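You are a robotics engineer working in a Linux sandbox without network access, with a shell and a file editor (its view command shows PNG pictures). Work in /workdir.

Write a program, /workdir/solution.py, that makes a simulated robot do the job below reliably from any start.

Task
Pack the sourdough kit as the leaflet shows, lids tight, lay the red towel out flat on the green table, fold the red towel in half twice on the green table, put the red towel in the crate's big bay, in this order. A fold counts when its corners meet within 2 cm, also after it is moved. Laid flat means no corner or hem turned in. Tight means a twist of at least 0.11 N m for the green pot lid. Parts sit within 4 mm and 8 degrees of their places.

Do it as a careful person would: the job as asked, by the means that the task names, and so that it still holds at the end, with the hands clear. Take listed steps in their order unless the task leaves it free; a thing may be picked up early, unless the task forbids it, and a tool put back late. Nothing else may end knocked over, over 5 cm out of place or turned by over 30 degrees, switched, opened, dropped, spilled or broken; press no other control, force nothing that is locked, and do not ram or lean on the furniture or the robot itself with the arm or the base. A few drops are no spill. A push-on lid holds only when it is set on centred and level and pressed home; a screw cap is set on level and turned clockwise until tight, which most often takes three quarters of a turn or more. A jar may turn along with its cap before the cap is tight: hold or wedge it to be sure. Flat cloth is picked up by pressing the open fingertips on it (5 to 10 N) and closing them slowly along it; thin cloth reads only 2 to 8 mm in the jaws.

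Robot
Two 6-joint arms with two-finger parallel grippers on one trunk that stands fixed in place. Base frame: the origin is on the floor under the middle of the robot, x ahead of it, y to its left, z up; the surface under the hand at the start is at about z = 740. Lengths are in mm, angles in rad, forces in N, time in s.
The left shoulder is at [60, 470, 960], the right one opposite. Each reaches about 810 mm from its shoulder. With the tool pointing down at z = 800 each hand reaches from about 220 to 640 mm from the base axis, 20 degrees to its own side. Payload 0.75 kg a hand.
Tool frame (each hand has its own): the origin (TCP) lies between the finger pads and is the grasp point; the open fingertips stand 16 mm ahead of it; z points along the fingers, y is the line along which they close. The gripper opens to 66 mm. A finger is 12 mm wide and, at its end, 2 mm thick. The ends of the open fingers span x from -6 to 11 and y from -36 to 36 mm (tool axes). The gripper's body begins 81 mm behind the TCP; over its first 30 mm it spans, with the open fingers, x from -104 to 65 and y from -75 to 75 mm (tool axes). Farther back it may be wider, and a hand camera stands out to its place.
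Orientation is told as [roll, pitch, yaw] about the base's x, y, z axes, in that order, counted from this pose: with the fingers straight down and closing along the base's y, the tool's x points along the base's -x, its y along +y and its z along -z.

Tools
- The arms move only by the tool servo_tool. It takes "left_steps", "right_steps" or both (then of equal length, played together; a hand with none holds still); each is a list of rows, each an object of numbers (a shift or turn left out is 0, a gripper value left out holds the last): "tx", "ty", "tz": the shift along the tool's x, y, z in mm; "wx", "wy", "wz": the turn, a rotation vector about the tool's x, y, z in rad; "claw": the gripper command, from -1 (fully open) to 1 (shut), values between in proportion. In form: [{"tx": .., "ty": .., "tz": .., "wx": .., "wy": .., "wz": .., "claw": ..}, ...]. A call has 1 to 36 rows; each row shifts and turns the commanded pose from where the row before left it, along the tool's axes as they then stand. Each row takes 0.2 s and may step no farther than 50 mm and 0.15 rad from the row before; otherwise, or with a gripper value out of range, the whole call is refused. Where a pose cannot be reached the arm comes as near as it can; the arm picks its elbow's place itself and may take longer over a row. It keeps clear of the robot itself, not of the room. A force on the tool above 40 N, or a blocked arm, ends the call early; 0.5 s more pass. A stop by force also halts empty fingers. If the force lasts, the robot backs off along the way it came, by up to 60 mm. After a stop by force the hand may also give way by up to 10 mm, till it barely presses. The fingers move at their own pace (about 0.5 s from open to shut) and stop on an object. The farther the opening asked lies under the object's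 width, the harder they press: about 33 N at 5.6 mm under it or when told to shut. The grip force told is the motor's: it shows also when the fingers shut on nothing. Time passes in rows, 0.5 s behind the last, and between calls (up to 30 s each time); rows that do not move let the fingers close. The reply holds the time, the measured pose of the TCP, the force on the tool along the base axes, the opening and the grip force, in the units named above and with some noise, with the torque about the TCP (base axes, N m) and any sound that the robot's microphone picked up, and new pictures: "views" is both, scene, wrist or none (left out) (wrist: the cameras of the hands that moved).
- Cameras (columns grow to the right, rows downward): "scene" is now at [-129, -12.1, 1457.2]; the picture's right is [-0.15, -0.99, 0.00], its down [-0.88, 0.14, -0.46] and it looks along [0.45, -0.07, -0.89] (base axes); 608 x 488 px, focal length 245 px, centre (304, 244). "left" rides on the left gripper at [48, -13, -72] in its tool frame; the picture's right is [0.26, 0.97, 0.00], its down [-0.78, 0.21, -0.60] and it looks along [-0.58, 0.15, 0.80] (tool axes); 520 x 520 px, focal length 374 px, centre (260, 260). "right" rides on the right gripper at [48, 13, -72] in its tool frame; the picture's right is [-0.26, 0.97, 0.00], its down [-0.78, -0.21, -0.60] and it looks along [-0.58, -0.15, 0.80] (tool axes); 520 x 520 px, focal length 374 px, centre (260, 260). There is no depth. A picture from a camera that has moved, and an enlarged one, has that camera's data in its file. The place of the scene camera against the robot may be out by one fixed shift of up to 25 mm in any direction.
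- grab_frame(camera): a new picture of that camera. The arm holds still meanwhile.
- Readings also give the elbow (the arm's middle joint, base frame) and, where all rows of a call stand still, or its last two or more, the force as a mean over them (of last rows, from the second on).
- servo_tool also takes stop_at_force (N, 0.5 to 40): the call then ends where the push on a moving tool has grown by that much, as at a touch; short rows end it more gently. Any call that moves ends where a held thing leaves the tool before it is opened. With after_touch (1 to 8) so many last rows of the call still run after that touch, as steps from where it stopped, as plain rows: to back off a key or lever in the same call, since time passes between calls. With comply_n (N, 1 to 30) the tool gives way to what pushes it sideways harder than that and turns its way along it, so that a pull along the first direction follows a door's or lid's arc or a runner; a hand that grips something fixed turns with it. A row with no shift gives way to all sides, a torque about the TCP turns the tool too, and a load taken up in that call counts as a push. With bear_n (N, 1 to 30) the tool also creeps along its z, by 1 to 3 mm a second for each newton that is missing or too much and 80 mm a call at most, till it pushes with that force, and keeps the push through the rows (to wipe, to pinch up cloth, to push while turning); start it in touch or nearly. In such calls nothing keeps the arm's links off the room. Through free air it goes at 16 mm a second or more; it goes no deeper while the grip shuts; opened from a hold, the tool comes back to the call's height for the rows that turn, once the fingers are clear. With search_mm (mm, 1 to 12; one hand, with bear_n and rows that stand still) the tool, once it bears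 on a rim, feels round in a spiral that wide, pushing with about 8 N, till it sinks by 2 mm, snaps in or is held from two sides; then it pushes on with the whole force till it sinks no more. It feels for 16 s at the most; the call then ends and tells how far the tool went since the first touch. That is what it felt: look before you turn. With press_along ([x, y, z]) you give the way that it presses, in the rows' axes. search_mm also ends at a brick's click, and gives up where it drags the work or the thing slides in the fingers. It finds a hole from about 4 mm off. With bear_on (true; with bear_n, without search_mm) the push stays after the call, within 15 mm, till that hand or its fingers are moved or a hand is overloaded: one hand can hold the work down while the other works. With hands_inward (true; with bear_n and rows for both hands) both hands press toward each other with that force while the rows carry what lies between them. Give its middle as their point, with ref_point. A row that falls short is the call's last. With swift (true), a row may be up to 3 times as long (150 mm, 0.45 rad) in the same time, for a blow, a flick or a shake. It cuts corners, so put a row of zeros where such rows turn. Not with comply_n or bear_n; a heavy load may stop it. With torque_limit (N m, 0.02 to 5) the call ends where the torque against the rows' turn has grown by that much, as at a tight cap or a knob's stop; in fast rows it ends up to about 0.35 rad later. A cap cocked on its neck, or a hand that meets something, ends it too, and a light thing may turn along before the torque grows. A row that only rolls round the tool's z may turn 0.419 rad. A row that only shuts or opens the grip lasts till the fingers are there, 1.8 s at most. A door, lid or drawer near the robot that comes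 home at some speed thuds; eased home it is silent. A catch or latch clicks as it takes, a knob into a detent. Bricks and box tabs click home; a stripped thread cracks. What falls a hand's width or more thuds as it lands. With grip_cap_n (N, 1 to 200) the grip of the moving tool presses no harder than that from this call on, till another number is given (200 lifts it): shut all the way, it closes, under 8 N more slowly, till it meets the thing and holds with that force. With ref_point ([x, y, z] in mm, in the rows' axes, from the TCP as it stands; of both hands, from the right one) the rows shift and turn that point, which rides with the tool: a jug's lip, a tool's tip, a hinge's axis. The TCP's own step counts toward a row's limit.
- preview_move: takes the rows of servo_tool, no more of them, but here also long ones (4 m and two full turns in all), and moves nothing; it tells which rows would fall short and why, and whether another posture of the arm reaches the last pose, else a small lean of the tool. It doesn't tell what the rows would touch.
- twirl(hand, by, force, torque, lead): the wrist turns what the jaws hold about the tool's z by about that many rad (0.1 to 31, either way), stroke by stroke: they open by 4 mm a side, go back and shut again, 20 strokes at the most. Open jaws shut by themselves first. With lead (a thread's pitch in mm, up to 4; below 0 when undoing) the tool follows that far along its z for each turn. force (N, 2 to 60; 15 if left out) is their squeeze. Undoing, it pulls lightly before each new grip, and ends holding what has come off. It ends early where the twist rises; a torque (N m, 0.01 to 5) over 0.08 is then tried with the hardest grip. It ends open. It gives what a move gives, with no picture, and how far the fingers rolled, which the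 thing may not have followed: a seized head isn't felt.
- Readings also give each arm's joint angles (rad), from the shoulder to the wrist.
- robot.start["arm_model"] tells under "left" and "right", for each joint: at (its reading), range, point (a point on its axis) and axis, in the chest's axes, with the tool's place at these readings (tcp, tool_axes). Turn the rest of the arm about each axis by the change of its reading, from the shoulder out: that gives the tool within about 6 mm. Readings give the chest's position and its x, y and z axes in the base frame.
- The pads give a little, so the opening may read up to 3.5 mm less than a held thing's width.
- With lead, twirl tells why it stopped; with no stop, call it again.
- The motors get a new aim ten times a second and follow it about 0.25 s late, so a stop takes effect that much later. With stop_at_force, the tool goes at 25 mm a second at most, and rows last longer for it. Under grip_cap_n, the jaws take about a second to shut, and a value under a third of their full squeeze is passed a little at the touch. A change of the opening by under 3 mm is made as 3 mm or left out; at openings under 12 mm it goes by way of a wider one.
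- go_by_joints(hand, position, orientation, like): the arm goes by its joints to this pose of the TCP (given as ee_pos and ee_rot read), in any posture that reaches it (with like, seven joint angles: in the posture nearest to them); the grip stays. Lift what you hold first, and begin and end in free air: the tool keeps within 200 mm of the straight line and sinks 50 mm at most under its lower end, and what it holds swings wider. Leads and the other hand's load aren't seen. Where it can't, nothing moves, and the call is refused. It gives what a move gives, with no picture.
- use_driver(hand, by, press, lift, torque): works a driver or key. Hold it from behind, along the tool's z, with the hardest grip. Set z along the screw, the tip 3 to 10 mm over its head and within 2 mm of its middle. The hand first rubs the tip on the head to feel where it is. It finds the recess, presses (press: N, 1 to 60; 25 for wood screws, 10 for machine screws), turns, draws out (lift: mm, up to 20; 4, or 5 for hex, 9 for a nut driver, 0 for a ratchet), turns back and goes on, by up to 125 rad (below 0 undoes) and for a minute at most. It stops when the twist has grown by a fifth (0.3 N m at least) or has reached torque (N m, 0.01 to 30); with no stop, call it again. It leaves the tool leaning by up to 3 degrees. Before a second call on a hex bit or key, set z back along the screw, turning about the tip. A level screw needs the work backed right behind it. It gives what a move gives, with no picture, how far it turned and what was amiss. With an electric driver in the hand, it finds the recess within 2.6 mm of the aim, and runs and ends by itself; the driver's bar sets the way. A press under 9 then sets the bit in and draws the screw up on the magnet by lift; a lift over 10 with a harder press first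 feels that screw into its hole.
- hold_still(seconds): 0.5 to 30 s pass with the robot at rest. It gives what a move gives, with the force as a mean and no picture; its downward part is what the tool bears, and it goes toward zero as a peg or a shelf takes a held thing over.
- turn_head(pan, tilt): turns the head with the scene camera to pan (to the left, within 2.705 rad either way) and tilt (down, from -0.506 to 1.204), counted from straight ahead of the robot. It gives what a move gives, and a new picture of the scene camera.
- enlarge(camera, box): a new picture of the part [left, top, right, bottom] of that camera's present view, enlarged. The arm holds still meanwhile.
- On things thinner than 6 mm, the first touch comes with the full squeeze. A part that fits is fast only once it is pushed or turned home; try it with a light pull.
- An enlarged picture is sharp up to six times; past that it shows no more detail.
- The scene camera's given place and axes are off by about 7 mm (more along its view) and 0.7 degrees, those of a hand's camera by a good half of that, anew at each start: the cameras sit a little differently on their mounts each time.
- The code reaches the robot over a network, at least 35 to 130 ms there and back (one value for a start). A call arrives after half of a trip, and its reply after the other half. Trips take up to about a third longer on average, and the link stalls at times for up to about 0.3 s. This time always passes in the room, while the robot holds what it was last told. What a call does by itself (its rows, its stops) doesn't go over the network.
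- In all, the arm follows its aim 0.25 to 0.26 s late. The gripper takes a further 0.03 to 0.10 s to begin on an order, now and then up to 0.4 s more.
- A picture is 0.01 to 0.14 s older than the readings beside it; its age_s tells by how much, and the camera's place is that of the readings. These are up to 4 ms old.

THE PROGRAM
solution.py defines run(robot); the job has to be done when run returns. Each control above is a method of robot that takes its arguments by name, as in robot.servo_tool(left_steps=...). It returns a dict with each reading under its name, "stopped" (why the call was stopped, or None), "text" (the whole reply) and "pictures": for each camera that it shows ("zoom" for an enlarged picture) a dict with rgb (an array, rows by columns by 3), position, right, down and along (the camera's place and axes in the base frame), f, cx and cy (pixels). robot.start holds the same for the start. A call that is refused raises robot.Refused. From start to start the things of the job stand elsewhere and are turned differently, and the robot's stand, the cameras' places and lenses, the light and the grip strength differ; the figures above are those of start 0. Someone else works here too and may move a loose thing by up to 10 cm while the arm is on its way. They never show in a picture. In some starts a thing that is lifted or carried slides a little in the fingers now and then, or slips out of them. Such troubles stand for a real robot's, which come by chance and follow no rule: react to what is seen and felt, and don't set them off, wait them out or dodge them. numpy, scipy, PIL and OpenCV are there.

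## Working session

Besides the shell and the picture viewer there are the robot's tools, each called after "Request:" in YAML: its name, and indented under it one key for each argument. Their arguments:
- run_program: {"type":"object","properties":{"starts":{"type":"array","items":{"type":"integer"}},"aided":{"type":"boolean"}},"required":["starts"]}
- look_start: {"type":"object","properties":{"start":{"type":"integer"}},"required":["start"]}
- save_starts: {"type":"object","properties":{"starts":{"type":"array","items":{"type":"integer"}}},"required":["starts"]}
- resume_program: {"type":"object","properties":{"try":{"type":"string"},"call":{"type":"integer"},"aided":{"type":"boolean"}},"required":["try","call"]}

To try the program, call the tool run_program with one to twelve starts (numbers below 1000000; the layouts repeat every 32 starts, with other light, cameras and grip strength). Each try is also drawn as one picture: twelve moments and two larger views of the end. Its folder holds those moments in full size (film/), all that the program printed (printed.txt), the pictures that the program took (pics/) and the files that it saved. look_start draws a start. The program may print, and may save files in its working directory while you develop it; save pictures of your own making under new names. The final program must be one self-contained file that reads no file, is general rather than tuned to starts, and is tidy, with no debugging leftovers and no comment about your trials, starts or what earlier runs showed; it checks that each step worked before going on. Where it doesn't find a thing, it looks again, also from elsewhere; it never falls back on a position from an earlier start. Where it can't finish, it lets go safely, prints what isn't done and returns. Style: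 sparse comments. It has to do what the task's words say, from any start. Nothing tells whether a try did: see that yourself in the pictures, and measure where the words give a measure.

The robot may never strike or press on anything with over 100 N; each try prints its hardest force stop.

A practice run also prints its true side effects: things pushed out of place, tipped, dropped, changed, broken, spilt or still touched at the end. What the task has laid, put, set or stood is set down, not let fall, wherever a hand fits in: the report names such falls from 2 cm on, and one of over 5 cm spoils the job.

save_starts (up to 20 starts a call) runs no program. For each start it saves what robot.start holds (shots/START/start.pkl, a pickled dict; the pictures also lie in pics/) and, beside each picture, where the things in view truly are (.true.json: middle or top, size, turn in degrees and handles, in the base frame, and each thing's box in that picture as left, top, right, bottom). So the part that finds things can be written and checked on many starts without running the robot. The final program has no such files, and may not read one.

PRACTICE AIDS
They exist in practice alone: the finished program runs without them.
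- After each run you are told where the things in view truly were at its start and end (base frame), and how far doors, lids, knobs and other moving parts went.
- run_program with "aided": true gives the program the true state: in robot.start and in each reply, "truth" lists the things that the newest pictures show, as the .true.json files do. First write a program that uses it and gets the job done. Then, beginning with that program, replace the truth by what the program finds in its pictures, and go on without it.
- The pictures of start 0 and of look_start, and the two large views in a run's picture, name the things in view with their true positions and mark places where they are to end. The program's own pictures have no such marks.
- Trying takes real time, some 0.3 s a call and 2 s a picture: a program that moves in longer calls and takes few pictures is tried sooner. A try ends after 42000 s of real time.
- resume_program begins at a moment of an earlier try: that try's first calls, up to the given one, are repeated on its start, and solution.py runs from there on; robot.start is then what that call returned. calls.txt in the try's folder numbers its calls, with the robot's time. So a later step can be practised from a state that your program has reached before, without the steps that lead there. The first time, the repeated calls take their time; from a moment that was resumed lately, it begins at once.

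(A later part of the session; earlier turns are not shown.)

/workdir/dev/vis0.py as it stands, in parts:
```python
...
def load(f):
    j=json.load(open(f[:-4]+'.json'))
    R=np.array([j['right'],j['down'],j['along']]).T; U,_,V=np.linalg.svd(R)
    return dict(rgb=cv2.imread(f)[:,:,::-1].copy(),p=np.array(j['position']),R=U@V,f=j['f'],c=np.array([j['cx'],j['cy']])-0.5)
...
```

```bash
cd /workdir && cat dev/base0.py dev/geo0.py dev/vis0.py dev/kin0.py dev/crate1.py lay.py mont.py
```

```text
import numpy as np, pickle, time
from scipy.spatial.transform import Rotation as Ro
np.set_printoptions(precision=1,suppress=True,linewidth=200)
R0=np.diag([-1.,1,-1])
def rot(rpy): return Ro.from_euler('xyz',rpy).as_matrix()@R0
def rpy(R): return Ro.from_matrix(R@R0).as_euler('xyz')
LOG=[]
class B:
    def __init__(s,robot):
        s.robot=robot; s.r=robot.start; s.cmd={h:s.pose(h) for h in('left','right')}
    def call(s,name,**k):
        t=time.time()
        r=getattr(s.robot,name)(**k)
        if 'left_ee_pos' in r: s.r=r
        LOG.append((name,k,{a:b for a,b in r.items() if a!='pictures'},time.time()-t))
        return r
    def pose(s,h): return np.array(s.r[h+'_ee_pos']),rot(s.r[h+'_ee_rot'])
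    def rows(s,p,R,p1,R1,step=40,turn=0.14,claw=None,n=None):
        w=Ro.from_matrix(R.T@R1).as_rotvec()
        n=n or max(1,int(np.ceil(max(np.linalg.norm(p1-p)/step,np.linalg.norm(w)/turn))))
        out=[]
        for i in range(n):
            Ri=R@Ro.from_rotvec(w*i/n).as_matrix()
            t=Ri.T@(p1-p)/n
            d=dict(zip(('tx','ty','tz','wx','wy','wz'),map(float,[*t,*(w/n)])))
            if claw is not None: d['claw']=claw
            out.append(d)
        return out
    def go(s,h,p1,e,step=40,claw=None,**k):
        p,R=s.cmd[h]; p1=np.array(p1,float); s.cmd[h]=(p1,rot(e))
        r=s.call('servo_tool',**{h+'_steps':s.rows(p,R,p1,rot(e),step,claw=claw)},**k)
        s.show(h,f'go {p1} {np.degrees(e)}')
        return r
    def show(s,h,tag=''):
        r=s.r
        print(len(LOG),f"t={r['time_s']}",h,tag,'->',r[h+'_ee_pos'],np.degrees(r[h+'_ee_rot']),'F',r[h+'_ft_force'],r[h+'_ft_torque'],'w',r[h+'_grip_width'],r[h+'_grip_force'],r['stopped'],f'{LOG[-1][3]:.1f}s')
    def save(s): pickle.dump(LOG,open('log.pkl','wb'))
def px(p,P):
    d=np.array(P)-p['position']; z=d@p['along']
    return p['cx']+p['f']*(d@p['right'])/z, p['cy']+p['f']*(d@p['down'])/z
SH={'left':np.array([60,470,960.]),'right':np.array([60,-470,960.])}
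def Rz(a): return Ro.from_rotvec([0,0,a]).as_matrix()
def Ry(a): return Ro.from_rotvec([0,a,0]).as_matrix()
def hand(yaw,lean=0): return Rz(yaw)@Ry(-lean)@R0
def wrist(h,p,R): return np.linalg.norm(p-199.7*R[:,2]-SH[h])
def both(b,tg,claw=None,step=45,**k):
    n=max(len(b.rows(*b.cmd[h],np.array(p,float),R,step)) for h,(p,R) in tg.items())
    rows={h+'_steps':b.rows(*b.cmd[h],np.array(p,float),R,claw=claw,n=n)+[{}]*k.get('rest',0) for h,(p,R) in tg.items()}
    k.pop('rest',0)
    for h,(p,R) in tg.items(): b.cmd[h]=(np.array(p,float),R)
    N=len(list(rows.values())[0])
    for i in range(0,N,36):
        r=b.call('servo_tool',**{a:v[i:i+36] for a,v in rows.items()},**(k if i+36>=N else {}))
    for h in tg: b.show(h,f'{np.array(tg[h][0])}')
    return r
import sys
sys.stdout=open('out.txt','w',buffering=1)
import json,cv2,numpy as np,pickle,glob
from scipy.spatial.transform import Rotation as Ro
from scipy.optimize import least_squares
from scipy.ndimage import map_coordinates
np.set_printoptions(precision=2,suppress=True,linewidth=200)
def load(f):
    j=json.load(open(f[:-4]+'.json'))
    R=np.array([j['right'],j['down'],j['along']]).T; U,_,V=np.linalg.svd(R)
    return dict(rgb=cv2.imread(f)[:,:,::-1].copy(),p=np.array(j['position']),R=U@V,f=j['f'],c=np.array([j['cx'],j['cy']])-0.5)
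def proj(c,P,x=None):
    p,R=c['p'],c['R']
    if x is not None: p=p+x[:3]; R=Ro.from_rotvec(np.radians(x[3:6])).as_matrix()@R
    d=(P-p)@R
    return d[...,:2]/d[...,2:]*c['f']+c['c']
def back(c,uv,z,x=None):
    p,R=c['p'],c['R']
    if x is not None: p=p+x[:3]; R=Ro.from_rotvec(np.radians(x[3:6])).as_matrix()@R
    uv=np.array(uv,float)
    d=np.concatenate([(uv-c['c'])/c['f'],np.ones(uv.shape[:-1]+(1,))],-1)@R.T
    return p+d*((z-p[2])/d[...,2])[...,None]
def Rz(a): return Ro.from_rotvec([0,0,a]).as_matrix()
from vis0 import *
R0=np.diag([-1.,1,-1])
def rot(rpy): return Ro.from_euler('xyz',rpy).as_matrix()@R0
J=[0,1,3,4,5,6]
def ex(w): return Ro.from_rotvec(w).as_matrix()
def lg(R): return Ro.from_matrix(R).as_rotvec()
class Kin:
    def __init__(s,m):
        s.at=np.array(m['at'])[J]; s.pt=np.array(m['point'])[J]+[0,0,960]; s.ax=np.array(m['axis'])[J]; s.ax/=np.linalg.norm(s.ax,axis=1)[:,None]
        s.tcp=np.array(m['tcp'])+[0,0,960]; U,_,V=np.linalg.svd(np.array(m['tool_axes']).T); s.R=U@V
    def fk(s,q):
        R=np.eye(3);t=np.zeros(3);A=[];P=[]
        for a,p,d in zip(s.ax,s.pt,q-s.at):
            A.append(R@a);P.append(R@p+t); Q=ex(a*d); t=t+R@(p-Q@p); R=R@Q
        p=R@s.tcp+t; A=np.array(A)
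        return p,R@s.R,np.vstack([np.cross(A,p-np.array(P)).T,A.T])
    def ik(s,p,R,q):
        q=q.copy()
        for _ in range(20):
            p1,R1,Jm=s.fk(q); q+=np.clip(np.linalg.solve(Jm,np.r_[p-p1,lg(R@R1.T)]),-.3,.3)
        return q
if __name__=='__main__':
    st=pickle.load(open('../shots/0/start.pkl','rb')); LOG=pickle.load(open('../runs/004_start0/log.pkl','rb'))
    h='right'; K=Kin(st['arm_model'][h]); p=np.array(st[h+'_ee_pos']);R=rot(st[h+'_ee_rot'])
    print(K.fk(np.zeros(6))[:2]); 
    for n,k,r,dt in LOG:
        if h+'_steps' not in k: continue
        for row in k[h+'_steps']:
            p=p+R@[row.get(a,0) for a in('tx','ty','tz')]; R=R@ex([row.get(a,0) for a in('wx','wy','wz')])
        q=np.array(r[h+'_joint angles'])[J]; qm=K.ik(np.array(r[h+'_ee_pos']),rot(r[h+'_ee_rot']),q); qc=K.ik(p,R,q)
        tau=K.fk(q)[2].T@np.r_[np.array(r[h+'_ft_force'])/1000,r[h+'_ft_torque']]
        print((qm*1000).round(),'e',((qc-qm)*1000).round(1),'tau',tau,np.array(r[h+'_ee_pos'])-p)
from vis0 import *
import sys
G0=np.array([21,-78,-160,27.5,0,-160,25,78,-160,22.5,-82.5,-93.5,20.5,78,-93.5,20,0,-92,41.5,3,-63,-195,126.])
def model(g):
    h=g[0]; P=[];N=[]
    for k in range(5):
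        x,y,r=g[1+3*k:4+3*k]; a=np.arange(64)*2*np.pi/64
        n=np.c_[np.cos(a),np.sin(a),0*a]; P.append([x,y,h]+r*n); N.append(-n)
    def line(a,b,n,m):
        t=np.linspace(0.06,0.94,m)[:,None]; P.append(np.array(a)*(1-t)+np.array(b)*t); N.append(np.tile(n,(m,1)))
    x,y,l,w=g[16:20]; yb,yf,W=g[20:23]
    for s in(-1,1):
        line([x-l,y+s*w,h],[x+l,y+s*w,h],[0,-s,0],20); line([x+s*l,y-w/2,h],[x+s*l,y+w/2,h],[-s,0,0],3)
        line([s*W,yf,h],[s*W,yb,h],[s,0,0],30); line([s*W,yb,36],[s*W,195,36],[s,0,0],30)
    line([-W,yf,h],[W,yf,h],[0,-1,0],50); line([-W+10,yb,h],[W-10,yb,h],[0,1,0],50); line([-W,195,36],[W,195,36],[0,1,0],30)
    return np.vstack(P),np.vstack(N).astype(float)
def find(c,P,N,x,L):
    T=np.cross(N,[0,0,1]); u=proj(c,P,x); t=proj(c,P+T,x)-u; t/=np.linalg.norm(t,axis=1)[:,None]
    n=np.c_[-t[:,1],t[:,0]]; n*=np.sign(((proj(c,P+N,x)-u)*n).sum(1))[:,None]
    s=np.arange(-L-1,L+1.01,0.5); q=u[:,None]+s[None,:,None]*n[:,None]
    I=cv2.GaussianBlur(c['rgb'][:,:,0].astype(np.float32),(0,0),0.7)
    v=map_coordinates(I,[q[...,1],q[...,0]],order=1,cval=np.nan)
    g=v[:,:-2]-v[:,2:]; ok=np.isfinite(g).all(1); g=np.nan_to_num(g)
    k=np.clip((g*v[:,:-2]**2).argmax(1),1,g.shape[1]-2); i=np.arange(len(k))
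    a,b,d=g[i,k-1],g[i,k],g[i,k+1]; off=s[k+1]+0.5*np.clip((a-d)/(2*(a-2*b+d)-1e-6),-.5,.5)
    ok&=(b>6)&(v[i,np.maximum(k-3,0)]>130)
    return ok,u+off[:,None]*n,n
def coarse(c,tcp,C,R):
    rgb=c['rgb'].astype(float); w=((rgb[...,0]>150)&(rgb[...,0]-rgb[...,2]>50)&(rgb[...,1]>110)).astype(np.float32); w=cv2.GaussianBlur(w,(0,0),2)
    X,Y=np.meshgrid(np.arange(-150,150,6.),np.arange(-220,-40,6.)); X=X.ravel();Y=Y.ravel()
    ins=(abs(X)<126)&(Y>-195)&(Y<-63)
    for k in range(5): x,y,r=G0[1+3*k:4+3*k]; ins&=np.hypot(X-x,Y-y)>r
    P=np.c_[X,Y,X*0+21]@R.T+C; best=(-1e9,)
    for a in np.arange(-8,8.1,1):
      for b in np.arange(-8,8.1,1):
        for d in np.arange(-8,8.1,2):
            e=np.array([a,b,d]); x=np.r_[Ro.from_rotvec(np.radians(e)).apply(c['p']-tcp)+tcp-c['p'],e]
            u=proj(c,P,x); s=(map_coordinates(w,[u[:,1],u[:,0]],order=0)*(ins*2-1)).sum()
            if s>best[0]: best=(s,x)
    return best[1]
if __name__=='__main__':
    d='../runs/004_start0'; C=np.array([567,-420,740.]); R=Rz(np.radians(-146))
    LOG=[l for l in pickle.load(open(d+'/log.pkl','rb')) if l[1].get('views')=='wrist']
    F=sorted(glob.glob(d+'/pics/*right.png'))[1:]
    cams=[load(f) for f in F][:-3]; X=[];OBS=[]
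    P,N=model(G0); P=P@R.T+C; N=N@R.T
    for c,l in zip(cams,LOG):
        x=coarse(c,np.array(l[2]['right_ee_pos']),C,R)
        for L in (14,10,6,4,3,2):
            ok,q,n=find(c,P,N,x,L)
            x=least_squares(lambda x:((proj(c,P[ok],x)-q[ok])*n[ok]).sum(1),x,loss='cauchy',f_scale=L/5).x
        X.append(x);OBS.append((ok,q,n))
    def res(z):
        g=np.r_[z[:22],126]; P,N=model(g); P=P@R.T+C; k1,fs,cx,cy=z[22:26]*FREE; out=[]
        for i,(c,(ok,q,n)) in enumerate(zip(cams,OBS)):
            u=(proj(c,P[ok],z[26+6*i:32+6*i])-c['c'])/c['f']; u=u*(1+fs/100+k1/100*(u**2).sum(1))[:,None]*c['f']+c['c']+[cx,cy]
            out.append(((u-q[ok])*n[ok]).sum(1))
        return np.concatenate(out)
    for FREE in (1,0):
        o=least_squares(res,np.r_[G0[:22],0,0,0,0,np.ravel(X)],loss='cauchy',f_scale=0.4,max_nfev=15)
        print(o.x[:26],np.median(abs(o.fun)))
    out=[]
    for i,(c,l) in enumerate(zip(cams,LOG)):
        x=o.x[26+6*i:32+6*i]; tcp=np.array(l[2]['right_ee_pos'])
        dt=Ro.from_rotvec(np.radians(x[3:])).apply(tcp-c['p'])+c['p']+x[:3]-tcp
        print(i,OBS[i][0].sum(),tcp,np.degrees(l[2]['right_ee_rot']).round(),'dtcp',dt,'drot',x[3:],l[2]['right_joint angles'])
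        out.append((l[2],dt,x[3:]))
    pickle.dump(out,open('err0.pkl','wb'))
import json,numpy as np,pickle
def truth(i):
    T={}
    for c in ('scene','left','right'):
        for t in json.load(open(f'shots/{i}/pics/000_{c}.true.json'))['things']: T.setdefault(t['name'],t)
    return T
if __name__=='__main__':
  for i in range(32):
    T=truth(i)
    c=T['sourdough kit crate']; w=T['red towel']; l=T.get('sourdough kit leaflet',{})
    a=np.radians(c['yaw']); ey=np.array([-np.sin(a),np.cos(a)])
    hole=np.array(c['centre'][:2])-140*ey
    print(i,'crate',c['centre'],c['yaw'],'holes',hole.round(),'dL',np.linalg.norm(hole-[60,470]).round(),'dR',np.linalg.norm(hole-[60,-470]).round(),'towel',w['centre'],w['top_z'],w['lies_open'],(np.array(w['own_corners'])-w['centre'])[:,:2].tolist(),'leaf',l.get('centre'),l.get('yaw'))
  for i in range(32):
    T=truth(i)
    print(i,[(n.split()[0][:4]+n.split()[-1][:1],*map(int,t['centre'][:2])) for n,t in T.items() if 'pot' in n or 'brush' in n or 'bowl' in n], T['small bowl scraper']['yaw'])
  print(set(n for i in range(32) for n in truth(i)))
import sys, cv2, numpy as np
def mont(ims, cols, out, scale=1.0):
    ims=[cv2.imread(i) if isinstance(i,str) else i for i in ims]
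    if scale!=1: ims=[cv2.resize(i,None,fx=scale,fy=scale,interpolation=cv2.INTER_AREA if scale<1 else cv2.INTER_CUBIC) for i in ims]
    h=max(i.shape[0] for i in ims); w=max(i.shape[1] for i in ims)
    rows=(len(ims)+cols-1)//cols
    M=np.zeros((rows*h,cols*w,3),np.uint8)
    for k,i in enumerate(ims):
        M[k//cols*h:k//cols*h+i.shape[0],k%cols*w:k%cols*w+i.shape[1]]=i
    cv2.imwrite(out,M)
if __name__=='__main__':
    ims=[]
    for f in sys.argv[4:]:
        i=cv2.imread(f); cv2.putText(i,f.split('/')[-1][:-4],(5,18),0,0.6,(0,255,255),2); ims.append(i)
    mont(ims,int(sys.argv[2]),sys.argv[1],float(sys.argv[3]))
```

```bash
cd /workdir && cat solution.py | tail -50; ls runs/006_start1 runs/006_start1/pics | head -150; python3 -c "
import pickle
s=pickle.load(open('shots/0/start.pkl','rb'))
print(s.keys()); print(s['arm_model'])"
```

```text
    n=max(len(b.rows(*b.cmd[h],np.array(p,float),R,step)) for h,(p,R) in tg.items())
    rows={h+'_steps':b.rows(*b.cmd[h],np.array(p,float),R,claw=claw,n=n)+[{}]*k.get('rest',0) for h,(p,R) in tg.items()}
    k.pop('rest',0)
    for h,(p,R) in tg.items(): b.cmd[h]=(np.array(p,float),R)
    N=len(list(rows.values())[0])
    for i in range(0,N,36):
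        r=b.call('servo_tool',**{a:v[i:i+36] for a,v in rows.items()},**(k if i+36>=N else {}))
    for h in tg: b.show(h,f'{np.array(tg[h][0])}')
    return r
import sys
sys.stdout=open('out.txt','w',buffering=1)
def run(robot):
    b=B(robot)
    both(b,{'left':([300,600,1000],hand(0)),'right':([300,-600,1000],hand(0))})
    r=b.call('turn_head',pan=0,tilt=0.85); p=r['pictures']['scene']
    def TT(): return {t['name']:t for t in b.r['truth']}
    T=TT()
    def zoom(P,w):
        u,v=px(p,P); k=w/2*p['f']/((np.array(P)-p['position'])@p['along']); k=max(k,50)
        u=np.clip(u,k,608-k)
        b.call('enlarge',camera='scene',box=[float(u-k),float(v-.8*k),float(u+k),float(v+.8*k)])
    c=np.array(T['sourdough kit crate']['centre']); a=np.radians(T['sourdough kit crate']['yaw'])
    if c[0]==533:
        e=np.array([-np.sin(a),np.cos(a),0]); P=c+165*e
        both(b,{'right':([*P[:2],860],hand(0))},claw=1)
        both(b,{'right':([*P[:2],778],hand(0))},step=15,views='wrist')
        for i in range(9):
            P=P+10*e
            both(b,{'right':([*P[:2],778],hand(0))},step=5); print(TT().get('sourdough kit crate'))
        both(b,{'right':([*(P-15*e)[:2],900],hand(0))},views='scene')
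    else:
        w=T['red towel']; P=np.array(w['own_corners'][1])+[-18,12,0]
        zoom(w['centre'],400)
        R=hand(0.7,0.3)
        both(b,{'right':([*P[:2],860],R)},claw=-0.3,views='wrist',rest=1)
        both(b,{'right':([*P[:2],775],R)},step=15,views='wrist',rest=1)
        r=b.call('servo_tool',right_steps=[{}]*10,bear_n=7,views='wrist'); b.show('right','bear'); print(r['text'])
        r=b.call('servo_tool',right_steps=[{'claw':float(x)} for x in np.linspace(-0.3,1,8)]+[{}],bear_n=7,views='wrist'); b.show('right','pinch')
        zoom(P,250)
        b.cmd['right']=b.pose('right')
        for Q in ([*P[:2],830],[450,-60,950],[380,-100,1100],[330,-150,1150]):
            both(b,{'right':(Q,R)},step=25,views='both'); print(TT().get('red towel'))
        R=hand(0.9,1.4)
        for Q in ([420,-30,1200],[420,-30,1280],[420,-30,1350]):
            both(b,{'right':(Q,R)},step=25,views='both',rest=5); print(TT().get('red towel'))
        both(b,{'right':([420,-30,1000],R)},step=25); print(TT().get('red towel'))
        both(b,{'right':([420,-100,820],hand(0.7,0.3))},step=25,views='both'); print(TT().get('red towel'))
        b.call('servo_tool',right_steps=[{'claw':-1}])
        both(b,{'right':([300,-600,1000],hand(0))}); zoom(w['centre'],500)
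    b.save()
runs/006_start1:
calls.txt
film
film.png
log.pkl
out.txt
pics
printed.txt
solution.py

runs/006_start1/pics:
000_left.json
000_left.png
000_right.json
000_right.png
000_scene.json
000_scene.png
002_scene.json
002_scene.png
003_scene.json
003_scene.png
004_zoom.json
004_zoom.png
005_zoom.json
005_zoom.png
006_zoom.json
006_zoom.png
007_zoom.json
007_zoom.png
008_zoom.json
008_zoom.png
009_zoom.json
009_zoom.png
010_zoom.json
010_zoom.png
011_zoom.json
011_zoom.png
012_zoom.json
012_zoom.png
013_zoom.json
013_zoom.png
014_left.json
014_left.png
014_right.json
014_right.png
015_left.json
015_left.png
015_right.json
015_right.png
017_left.json
017_left.png
017_right.json
017_right.png
018_left.json
018_left.png
018_right.json
018_right.png
019_left.json
019_left.png
019_right.json
019_right.png
021_left.json
021_left.png
021_right.json
021_right.png
022_left.json
022_left.png
022_right.json
022_right.png
024_left.json
024_left.png
024_right.json
024_right.png
025_left.json
025_left.png
025_right.json
025_right.png
026_left.json
026_left.png
026_right.json
026_right.png
028_left.json
028_left.png
028_right.json
028_right.png
029_left.json
029_left.png
029_right.json
029_right.png
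031_left.json
031_left.png
031_right.json
031_right.png
032_left.json
032_left.png
032_right.json
032_right.png
034_left.json
034_left.png
034_right.json
034_right.png
035_left.json
035_left.png
035_right.json
035_right.png
037_left.json
037_left.png
037_right.json
037_right.png
038_left.json
038_left.png
038_right.json
038_right.png
040_left.json
040_left.png
040_right.json
040_right.png
dict_keys(['stopped', 'text', 'time_s', 'left_ee_pos', 'left_ee_rot', 'left_ft_force', 'left_ft_torque', 'left_grip_width', 'left_grip_force', 'left_joint angles', 'left_elbow', 'right_ee_pos', 'right_ee_rot', 'right_ft_force', 'right_ft_torque', 'right_grip_width', 'right_grip_force', 'right_joint angles', 'right_elbow', 'chest position', 'chest axes', 'head pan, tilt', 'pictures', 'arm_model'])
{'left': {'at': [1.05697, 0.30927, 0.0, 1.1212, 0.00105, 1.73311, 1.05278], 'range': [[-3.05433, 3.05433], [-1.81514, 1.22173], [0.0, 0.0], [0.03491, 3.10669], [-3.05433, 3.05433], [-1.8326, 2.19911], [-3.05433, 3.05433]], 'point': [[60.0, 470.0, -48.1], [60.0, 470.0, 0.0], [60.0, 470.0, 0.0], [132.8, 341.1, 267.6], [230.1, 168.6, 295.6], [278.8, 82.4, 309.6], [277.5, 84.3, 204.8]], 'axis': [[0.0, 0.0, -1.0], [0.8709, 0.4915, 0.0], [0.0, 0.0, 0.0], [0.8709, 0.4915, 0.0], [-0.4866, 0.8623, -0.1398], [0.871, 0.4913, -0.0011], [0.0118, -0.0188, 0.9998]], 'slides': [False, False, False, False, False, False, False], 'tcp': [276.5, 86.1, 109.9], 'tool_axes': [[-0.9999, 0.0035, 0.0111], [0.0037, 0.9998, 0.0187], [-0.011, 0.0188, -0.9998]]}, 'right': {'at': [0.64333, 0.23859, 0.0, 1.41197, -0.00052, 1.51233, 0.64054], 'range': [[-3.05433, 3.05433], [-1.81514, 1.22173], [0.0, 0.0], [0.03491, 3.10669], [-3.05433, 3.05433], [-1.8326, 2.19911], [-3.05433, 3.05433]], 'point': [[60.0, -470.0, -48.0], [60.0,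 -470.0, 0.0], [60.0, -470.0, 0.0], [163.0, -392.8, 277.4], [322.5, -273.2, 261.5], [402.3, -213.4, 253.5], [400.5, -214.7, 148.8]], 'axis': [[0.0, 0.0, 1.0], [-0.5999, 0.8001, 0.0], [0.0, 0.0, 0.0], [-0.5999, 0.8001, 0.0], [0.7976, 0.598, -0.0797], [-0.5999, 0.8001, -0.0005], [-0.0168, -0.0132, -0.9998]], 'slides': [False, False, False, False, False, False, False], 'tcp': [399.0, -216.0, 53.8], 'tool_axes': [[-0.9999, -0.0019, 0.016], [-0.0021, 0.9999, -0.0132], [-0.016, -0.0132, -0.9998]]}}
```

View /workdir/start0/pics/000_scene.png

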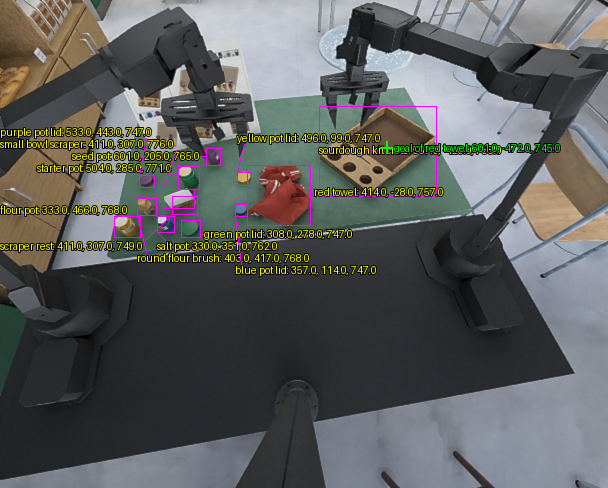

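```bash
cd /workdir && P=runs/006_start11/pics; python3 mont.py v/a.png 3 1 $P/003_scene.png $P/004_zoom.png $P/005_zoom.png $P/006_zoom.png $P/007_zoom.png $P/008_zoom.png; python3 lay.py
```

```text
0 crate [567.0, -420.0, 758.0] -146.0 holes [ 489. -304.] dL 885.0 dR 460.0 towel [414.0, -28.0, 757.0] 801.0 0.26 [[57.0, 36.0], [117.0, -68.0], [-61.0, 7.0], [-66.0, 123.0]] leaf None None
1 crate [490.0, -236.0, 758.0] -83.0 holes [ 351. -253.] dL 779.0 dR 363.0 towel [380.0, 82.0, 759.0] 798.0 0.27 [[51.0, 49.0], [120.0, -48.0], [-79.0, -9.0], [-95.0, 113.0]] leaf [765.0, 449.0, 873.0] -89.0
2 crate [601.0, -340.0, 758.0] -119.0 holes [ 479. -272.] dL 852.0 dR 463.0 towel [410.0, -37.0, 758.0] 801.0 0.29 [[60.0, 59.0], [130.0, -46.0], [-60.0, -21.0], [-59.0, 114.0]] leaf None None
3 crate [553.0, -454.0, 758.0] -15.0 holes [ 517. -589.] dL 1154.0 dR 472.0 towel [430.0, -118.0, 759.0] 798.0 0.27 [[51.0, 49.0], [120.0, -48.0], [-79.0, -9.0], [-95.0, 113.0]] leaf None None
4 crate [527.0, -310.0, 758.0] -172.0 holes [ 508. -171.] dL 782.0 dR 538.0 towel [380.0, 32.0, 759.0] 798.0 0.27 [[51.0, 49.0], [120.0, -48.0], [-79.0, -9.0], [-95.0, 113.0]] leaf None None
5 crate [478.0, -492.0, 758.0] -89.0 holes [ 338. -494.] dL 1004.0 dR 279.0 towel [356.0, -183.0, 758.0] 799.0 0.25 [[53.0, 41.0], [116.0, -60.0], [-80.0, -6.0], [-59.0, 103.0]] leaf [736.0, 170.0, 873.0] -82.0
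6 crate [605.0, -438.0, 758.0] -94.0 holes [ 465. -428.] dL 985.0 dR 407.0 towel [413.0, -109.0, 756.0] 795.0 0.28 [[42.0, 40.0], [131.0, -34.0], [-63.0, -12.0], [-94.0, 103.0]] leaf None None
7 crate [543.0, -442.0, 758.0] 74.0 holes [ 678. -481.] dL 1134.0 dR 618.0 towel [341.0, -98.0, 757.0] 799.0 0.3 [[56.0, 38.0], [123.0, -53.0], [-71.0, -12.0], [-61.0, 126.0]] leaf None None
8 crate [599.0, -342.0, 758.0] 177.0 holes [ 606. -202.] dL 866.0 dR 608.0 towel [380.0, -68.0, 759.0] 798.0 0.27 [[51.0, 49.0], [120.0, -48.0], [-79.0, -9.0], [-95.0, 113.0]] leaf None None
9 crate [528.0, -401.0, 758.0] 94.0 holes [ 668. -391.] dL 1054.0 dR 613.0 towel [430.0, -118.0, 759.0] 798.0 0.27 [[51.0, 49.0], [120.0, -48.0], [-79.0, -9.0], [-95.0, 113.0]] leaf None None
10 crate [568.0, -272.0, 758.0] 57.0 holes [ 685. -348.] dL 1030.0 dR 637.0 towel [406.0, 58.0, 758.0] 811.0 0.29 [[55.0, 17.0], [118.0, -58.0], [-64.0, -19.0], [-84.0, 131.0]] leaf None None
11 crate [723.0, -288.0, 758.0] -143.0 holes [ 639. -176.] dL 867.0 dR 649.0 towel [480.0, 32.0, 759.0] 798.0 0.27 [[51.0, 49.0], [120.0, -48.0], [-79.0, -9.0], [-95.0, 113.0]] leaf [789.0, 355.0, 873.0] -103.0
12 crate [555.0, -440.0, 758.0] -128.0 holes [ 445. -354.] dL 909.0 dR 402.0 towel [430.0, -118.0, 759.0] 798.0 0.27 [[51.0, 49.0], [120.0, -48.0], [-79.0, -9.0], [-95.0, 113.0]] leaf None None
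13 crate [489.0, -499.0, 758.0] -168.0 holes [ 460. -362.] dL 923.0 dR 414.0 towel [403.0, -146.0, 758.0] 815.0 0.26 [[53.0, 54.0], [106.0, -52.0], [-80.0, -4.0], [-65.0, 110.0]] leaf None None
14 crate [533.0, -249.0, 758.0] 106.0 holes [ 668. -210.] dL 912.0 dR 661.0 towel [431.0, 15.0, 759.0] 801.0 0.26 [[65.0, 30.0], [111.0, -63.0], [-63.0, -4.0], [-53.0, 111.0]] leaf None None
15 crate [576.0, -568.0, 758.0] 106.0 holes [ 711. -529.] dL 1193.0 dR 653.0 towel [420.0, -238.0, 757.0] 805.0 0.28 [[47.0, 29.0], [127.0, -18.0], [-76.0, -32.0], [-99.0, 94.0]] leaf None None
16 crate [492.0, -316.0, 758.0] 167.0 holes [ 523. -180.] dL 798.0 dR 547.0 towel [480.0, 32.0, 759.0] 798.0 0.27 [[51.0, 49.0], [120.0, -48.0], [-79.0, -9.0], [-95.0, 113.0]] leaf None None
17 crate [538.0, -290.0, 758.0] -88.0 holes [ 398. -295.] dL 836.0 dR 381.0 towel [430.0, -18.0, 759.0] 798.0 0.27 [[51.0, 49.0], [120.0, -48.0], [-79.0, -9.0], [-95.0, 113.0]] leaf None None
18 crate [505.0, -374.0, 758.0] 69.0 holes [ 636. -424.] dL 1063.0 dR 578.0 towel [430.0, -18.0, 759.0] 798.0 0.27 [[51.0, 49.0], [120.0, -48.0], [-79.0, -9.0], [-95.0, 113.0]] leaf None None
19 crate [523.0, -243.0, 758.0] -8.0 holes [ 504. -382.] dL 960.0 dR 452.0 towel [401.0, 97.0, 755.0] 798.0 0.31 [[64.0, 13.0], [116.0, -76.0], [-54.0, -16.0], [-67.0, 124.0]] leaf None None
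20 crate [578.0, -406.0, 758.0] 146.0 holes [ 656. -290.] dL 966.0 dR 623.0 towel [430.0, -68.0, 759.0] 798.0 0.27 [[51.0, 49.0], [120.0, -48.0], [-79.0, -9.0], [-95.0, 113.0]] leaf None None
21 crate [516.0, -483.0, 758.0] 97.0 holes [ 655. -466.] dL 1109.0 dR 595.0 towel [430.0, -118.0, 759.0] 798.0 0.27 [[51.0, 49.0], [120.0, -48.0], [-79.0, -9.0], [-95.0, 113.0]] leaf None None
22 crate [525.0, -515.0, 758.0] 180.0 holes [ 525. -375.] dL 964.0 dR 475.0 towel [388.0, -181.0, 757.0] 799.0 0.28 [[60.0, 70.0], [129.0, -32.0], [-44.0, -9.0], [-77.0, 102.0]] leaf None None
23 crate [525.0, -359.0, 758.0] -53.0 holes [ 413. -443.] dL 979.0 dR 354.0 towel [473.0, 12.0, 759.0] 799.0 0.27 [[54.0, 54.0], [122.0, -42.0], [-71.0, -13.0], [-84.0, 115.0]] leaf None None
24 crate [583.0, -329.0, 758.0] -77.0 holes [ 447. -360.] dL 916.0 dR 402.0 towel [457.0, 50.0, 759.0] 824.0 0.26 [[46.0, 44.0], [123.0, -44.0], [-69.0, -21.0], [-71.0, 103.0]] leaf None None
25 crate [510.0, -326.0, 758.0] 10.0 holes [ 534. -464.] dL 1047.0 dR 474.0 towel [422.0, 44.0, 758.0] 799.0 0.26 [[48.0, 40.0], [118.0, -50.0], [-82.0, -16.0], [-57.0, 120.0]] leaf None None
26 crate [566.0, -245.0, 758.0] -86.0 holes [ 426. -255.] dL 812.0 dR 425.0 towel [380.0, 32.0, 759.0] 798.0 0.27 [[51.0, 49.0], [120.0, -48.0], [-79.0, -9.0], [-95.0, 113.0]] leaf [786.0, 374.0, 873.0] -91.0
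27 crate [485.0, -457.0, 758.0] 26.0 holes [ 546. -583.] dL 1160.0 dR 499.0 towel [413.0, -84.0, 761.0] 804.0 0.25 [[45.0, 36.0], [125.0, -47.0], [-70.0, 8.0], [-14.0, 113.0]] leaf None None
28 crate [545.0, -294.0, 758.0] -95.0 holes [ 406. -282.] dL 827.0 dR 393.0 towel [430.0, -18.0, 759.0] 798.0 0.27 [[51.0, 49.0], [120.0, -48.0], [-79.0, -9.0], [-95.0, 113.0]] leaf None None
29 crate [492.0, -303.0, 758.0] -151.0 holes [ 424. -181.] dL 746.0 dR 465.0 towel [395.0, 41.0, 758.0] 812.0 0.24 [[41.0, 49.0], [109.0, -52.0], [-92.0, -18.0], [-79.0, 97.0]] leaf None None
30 crate [599.0, -340.0, 758.0] -115.0 holes [ 472. -281.] dL 856.0 dR 453.0 towel [430.0, -18.0, 759.0] 798.0 0.27 [[51.0, 49.0], [120.0, -48.0], [-79.0, -9.0], [-95.0, 113.0]] leaf None None
31 crate [455.0, -521.0, 758.0] 167.0 holes [ 486. -385.] dL 955.0 dR 435.0 towel [370.0, -145.0, 758.0] 806.0 0.27 [[45.0, 43.0], [116.0, -41.0], [-92.0, -18.0], [-72.0, 120.0]] leaf None None
0 [('starp', 504, 285), ('floup', 333, 466), ('seedp', 601, 205), ('saltp', 330, 351), ('rounb', 403, 417), ('smals', 411, 307), ('greel', 308, 278), ('yelll', 496, 99), ('purpl', 533, 443), ('bluel', 357, 114)] -72.0
1 [('starp', 565, 334), ('floup', 285, 454), ('seedp', 365, 254), ('saltp', 483, 188), ('rounb', 568, 572), ('smals', 391, 368), ('greel', 267, 318), ('yelll', 583, 444), ('purpl', 459, 266), ('bluel', 424, 461)] -114.0
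2 [('starp', 514, 232), ('floup', 348, 358), ('seedp', 606, 85), ('saltp', 610, 405), ('rounb', 424, 236), ('smals', 533, 440), ('greel', 604, 278), ('yelll', 488, 95), ('purpl', 507, 334), ('bluel', 320, 178)] -112.0
3 [('starp', 492, 58), ('floup', 417, 151), ('seedp', 634, 300), ('saltp', 343, 327), ('rounb', 576, 410), ('smals', 324, 230), ('greel', 390, 41), ('yelll', 670, -132), ('purpl', 652, 188), ('bluel', 312, 136)] -57.0
4 [('starp', 341, 184), ('floup', 550, 250), ('seedp', 384, 318), ('saltp', 568, 33), ('rounb', 329, 533), ('smals', 417, 414), ('greel', 506, 571), ('yelll', 597, 413), ('purpl', 323, 449), ('bluel', 309, 301)] -104.0
5 [('starp', 485, 62), ('floup', 667, -205), ('seedp', 453, -22), ('saltp', 280, 84), ('rounb', 544, 327), ('smals', 353, 211), ('greel', 266, 176), ('yelll', 447, 311), ('purpl', 353, 354), ('bluel', 382, 122)] -56.0
6 [('starp', 589, 24), ('floup', 647, 241), ('seedp', 354, 149), ('saltp', 629, -165), ('rounb', 582, 107), ('smals', 394, 300), ('greel', 635, 358), ('yelll', 507, 366), ('purpl', 353, 400), ('bluel', 487, 67)] -69.0
7 [('starp', 582, 95), ('floup', 350, 84), ('seedp', 590, 296), ('saltp', 501, 41), ('rounb', 386, 282), ('smals', 456, 287), ('greel', 338, 368), ('yelll', 611, -72), ('purpl', 294, 275), ('bluel', 436, 71)] -89.0
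8 [('starp', 485, 340), ('floup', 532, -10), ('seedp', 508, 231), ('saltp', 465, 74), ('rounb', 553, 134), ('smals', 402, 276), ('greel', 271, 423), ('yelll', 298, 165), ('purpl', 571, 352), ('bluel', 501, 445)] -67.0
9 [('starp', 554, 55), ('floup', 326, 391), ('seedp', 339, 188), ('saltp', 389, 66), ('rounb', 642, 268), ('smals', 410, 321), ('greel', 281, 308), ('yelll', 651, -135), ('purpl', 544, 215), ('bluel', 427, -11)] -72.0
10 [('starp', 577, 436), ('floup', 328, 559), ('seedp', 663, 446), ('saltp', 674, 184), ('rounb', 582, 232), ('smals', 305, 435), ('greel', 409, 451), ('yelll', 494, 332), ('purpl', 353, 287), ('bluel', 599, 100)] -86.0
11 [('starp', 570, 463), ('floup', 460, 553), ('seedp', 589, 577), ('saltp', 582, 272), ('rounb', 508, 181), ('smals', 498, 305), ('greel', 412, 402), ('yelll', 363, 191), ('purpl', 370, 497), ('bluel', 367, 288)] -110.0
12 [('starp', 574, 159), ('floup', 304, 194), ('seedp', 608, -154), ('saltp', 319, 86), ('rounb', 492, -13), ('smals', 551, 275), ('greel', 657, 264), ('yelll', 604, 394), ('purpl', 405, 38), ('bluel', 492, 187)] -101.0
13 [('starp', 497, 241), ('floup', 378, 50), ('seedp', 558, 93), ('saltp', 481, 74), ('rounb', 502, -6), ('smals', 282, 192), ('greel', 277, 40), ('yelll', 308, 343), ('purpl', 388, 168), ('bluel', 601, 365)] -91.0
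14 [('starp', 410, 528), ('floup', 666, 341), ('seedp', 610, 205), ('saltp', 410, 261), ('rounb', 473, 168), ('smals', 498, 427), ('greel', 407, 407), ('yelll', 573, 306), ('purpl', 506, 518), ('bluel', 336, 192)] -117.0
15 [('starp', 321, 129), ('floup', 365, -48), ('seedp', 621, 119), ('saltp', 392, 35), ('rounb', 624, 12), ('smals', 455, 130), ('greel', 349, 302), ('yelll', 436, 274), ('purpl', 527, -11), ('bluel', 649, -114)] -101.0
16 [('starp', 674, 67), ('floup', 460, 335), ('seedp', 535, 458), ('saltp', 411, 197), ('rounb', 636, 571), ('smals', 368, 425), ('greel', 584, 378), ('yelll', 517, 250), ('purpl', 450, 548), ('bluel', 350, 284)] -100.0
17 [('starp', 318, 254), ('floup', 637, 368), ('seedp', 595, 39), ('saltp', 571, 286), ('rounb', 351, 125), ('smals', 474, 306), ('greel', 402, 438), ('yelll', 607, 142), ('purpl', 499, 463), ('bluel', 499, 392)] -65.0
18 [('starp', 562, 239), ('floup', 671, 363), ('seedp', 418, 473), ('saltp', 450, 190), ('rounb', 615, 434), ('smals', 485, 344), ('greel', 320, 168), ('yelll', 650, 258), ('purpl', 326, 504), ('bluel', 404, 301)] -111.0
19 [('starp', 507, 463), ('floup', 617, 337), ('seedp', 313, 436), ('saltp', 504, 292), ('rounb', 321, 536), ('smals', 409, 494), ('greel', 493, 608), ('yelll', 386, 390), ('purpl', 316, 273), ('bluel', 479, 227)] -111.0
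20 [('starp', 315, 317), ('floup', 517, 103), ('seedp', 413, 65), ('saltp', 497, 358), ('rounb', 470, 446), ('smals', 429, 330), ('greel', 646, 212), ('yelll', 606, -120), ('purpl', 546, 268), ('bluel', 411, 138)] -83.0
21 [('starp', 500, 146), ('floup', 686, 279), ('seedp', 395, 169), ('saltp', 635, 366), ('rounb', 429, 368), ('smals', 315, 175), ('greel', 349, 300), ('yelll', 546, 14), ('purpl', 559, 408), ('bluel', 421, 104)] -107.0
22 [('starp', 608, 69), ('floup', 675, -157), ('seedp', 490, 357), ('saltp', 613, 162), ('rounb', 378, 231), ('smals', 353, 123), ('greel', 390, 303), ('yelll', 524, -105), ('purpl', 556, 274), ('bluel', 258, 308)] -84.0
23 [('starp', 595, 266), ('floup', 504, 412), ('seedp', 534, 490), ('saltp', 538, 162), ('rounb', 616, 120), ('smals', 478, 302), ('greel', 344, 444), ('yelll', 396, 114), ('purpl', 433, 449), ('bluel', 324, 135)] -93.0
24 [('starp', 635, 429), ('floup', 442, 267), ('seedp', 557, 608), ('saltp', 660, 233), ('rounb', 335, 227), ('smals', 409, 360), ('greel', 370, 484), ('yelll', 547, 422), ('purpl', 665, 522), ('bluel', 513, 318)] -108.0
25 [('starp', 543, 408), ('floup', 418, 555), ('seedp', 624, -38), ('saltp', 527, 245), ('rounb', 556, 111), ('smals', 444, 366), ('greel', 362, 474), ('yelll', 515, 491), ('purpl', 382, 247), ('bluel', 270, 189)] -104.0
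26 [('starp', 607, 327), ('floup', 366, 523), ('seedp', 584, 413), ('saltp', 597, 526), ('rounb', 503, 427), ('smals', 405, 389), ('greel', 282, 252), ('yelll', 307, 389), ('purpl', 287, 573), ('bluel', 477, 281)] -120.0
27 [('starp', 628, 137), ('floup', 374, 135), ('seedp', 577, 1), ('saltp', 574, -116), ('rounb', 679, 219), ('smals', 453, 281), ('greel', 320, 244), ('yelll', 500, 136), ('purpl', 358, 328), ('bluel', 567, 375)] -114.0
28 [('starp', 670, 81), ('floup', 566, 340), ('seedp', 526, 220), ('saltp', 636, 183), ('rounb', 340, 262), ('smals', 411, 329), ('greel', 435, 503), ('yelll', 376, 181), ('purpl', 556, 453), ('bluel', 311, 349)] -84.0
29 [('starp', 447, 445), ('floup', 605, 98), ('seedp', 615, 204), ('saltp', 507, 214), ('rounb', 540, 381), ('smals', 349, 444), ('greel', 382, 249), ('yelll', 575, 290), ('purpl', 560, 512), ('bluel', 253, 206)] -103.0
30 [('starp', 606, 418), ('floup', 599, 312), ('seedp', 510, 122), ('saltp', 651, 130), ('rounb', 427, 462), ('smals', 368, 295), ('greel', 664, 522), ('yelll', 297, 221), ('purpl', 434, 338), ('bluel', 306, 413)] -87.0
31 [('starp', 596, 135), ('floup', 390, 344), ('seedp', 441, -3), ('saltp', 618, -75), ('rounb', 525, 41), ('smals', 365, 225), ('greel', 491, 236), ('yelll', 515, 374), ('purpl', 264, 153), ('bluel', 259, 38)] -53.0
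{'green table', 'blue pot lid', 'seed pot', 'red towel', 'purple pot lid', 'small bowl scraper', 'scraper rest', 'green pot lid', 'sourdough kit leaflet', 'salt pot', 'yellow pot lid', "crate's big bay", 'starter pot', 'round flour brush', 'sourdough kit crate', 'flour pot'}
```

View /workdir/v/a.png

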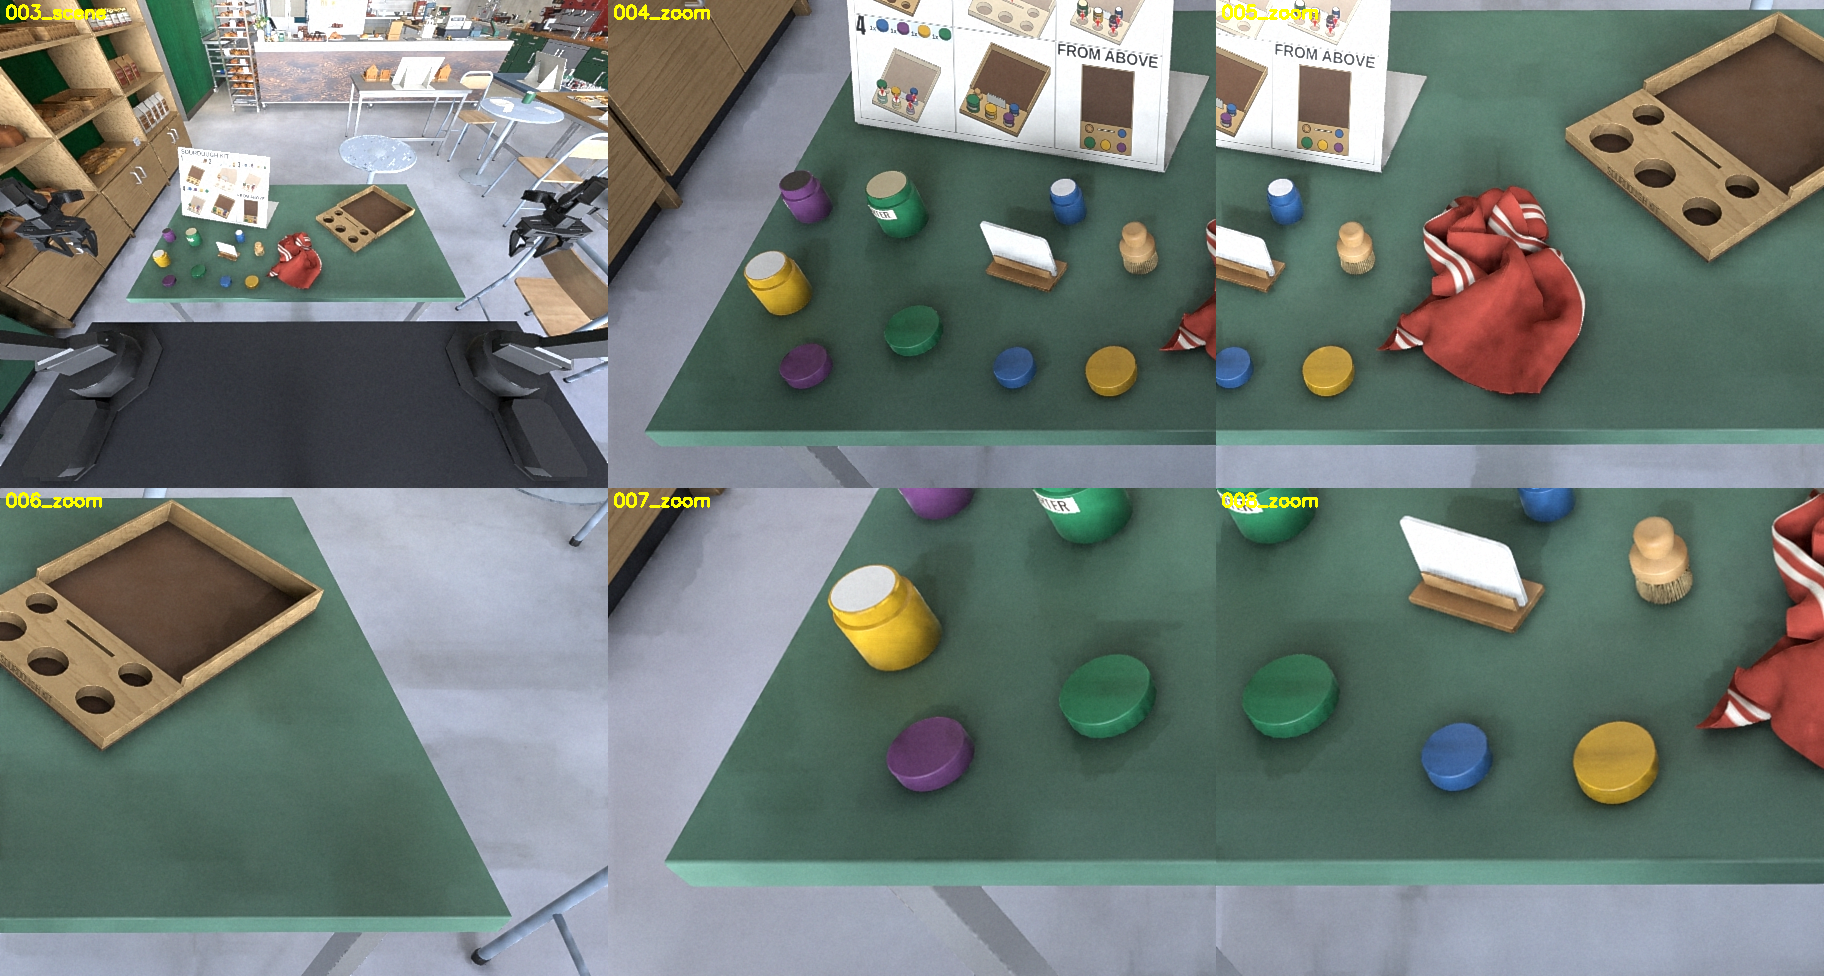

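```bash
cd /workdir && P=runs/006_start11/pics; ls $P | grep png | tr '\n' ' '; python3 mont.py v/a.png 4 0.9 $P/014_left.png $P/015_left.png $P/017_left.png $P/021_left.png $P/014_right.png $P/015_right.png $P/017_right.png $P/022_right.png
```

```text
000_left.png 000_right.png 000_scene.png 002_scene.png 003_scene.png 004_zoom.png 005_zoom.png 006_zoom.png 007_zoom.png 008_zoom.png 009_zoom.png 010_zoom.png 011_zoom.png 012_zoom.png 013_zoom.png 014_left.png 014_right.png 015_left.png 015_right.png 017_left.png 017_right.png 018_left.png 018_right.png 019_left.png 019_right.png 021_left.png 021_right.png 022_left.png 022_right.png 024_left.png 024_right.png 025_left.png 025_right.png 026_left.png 026_right.png 028_left.png 028_right.png 029_left.png 029_right.png 031_left.png 031_right.png 032_left.png 032_right.png 034_left.png 034_right.png 035_left.png 035_right.png 037_left.png 037_right.png 038_left.png 038_right.png 040_left.png 040_right.png 
```

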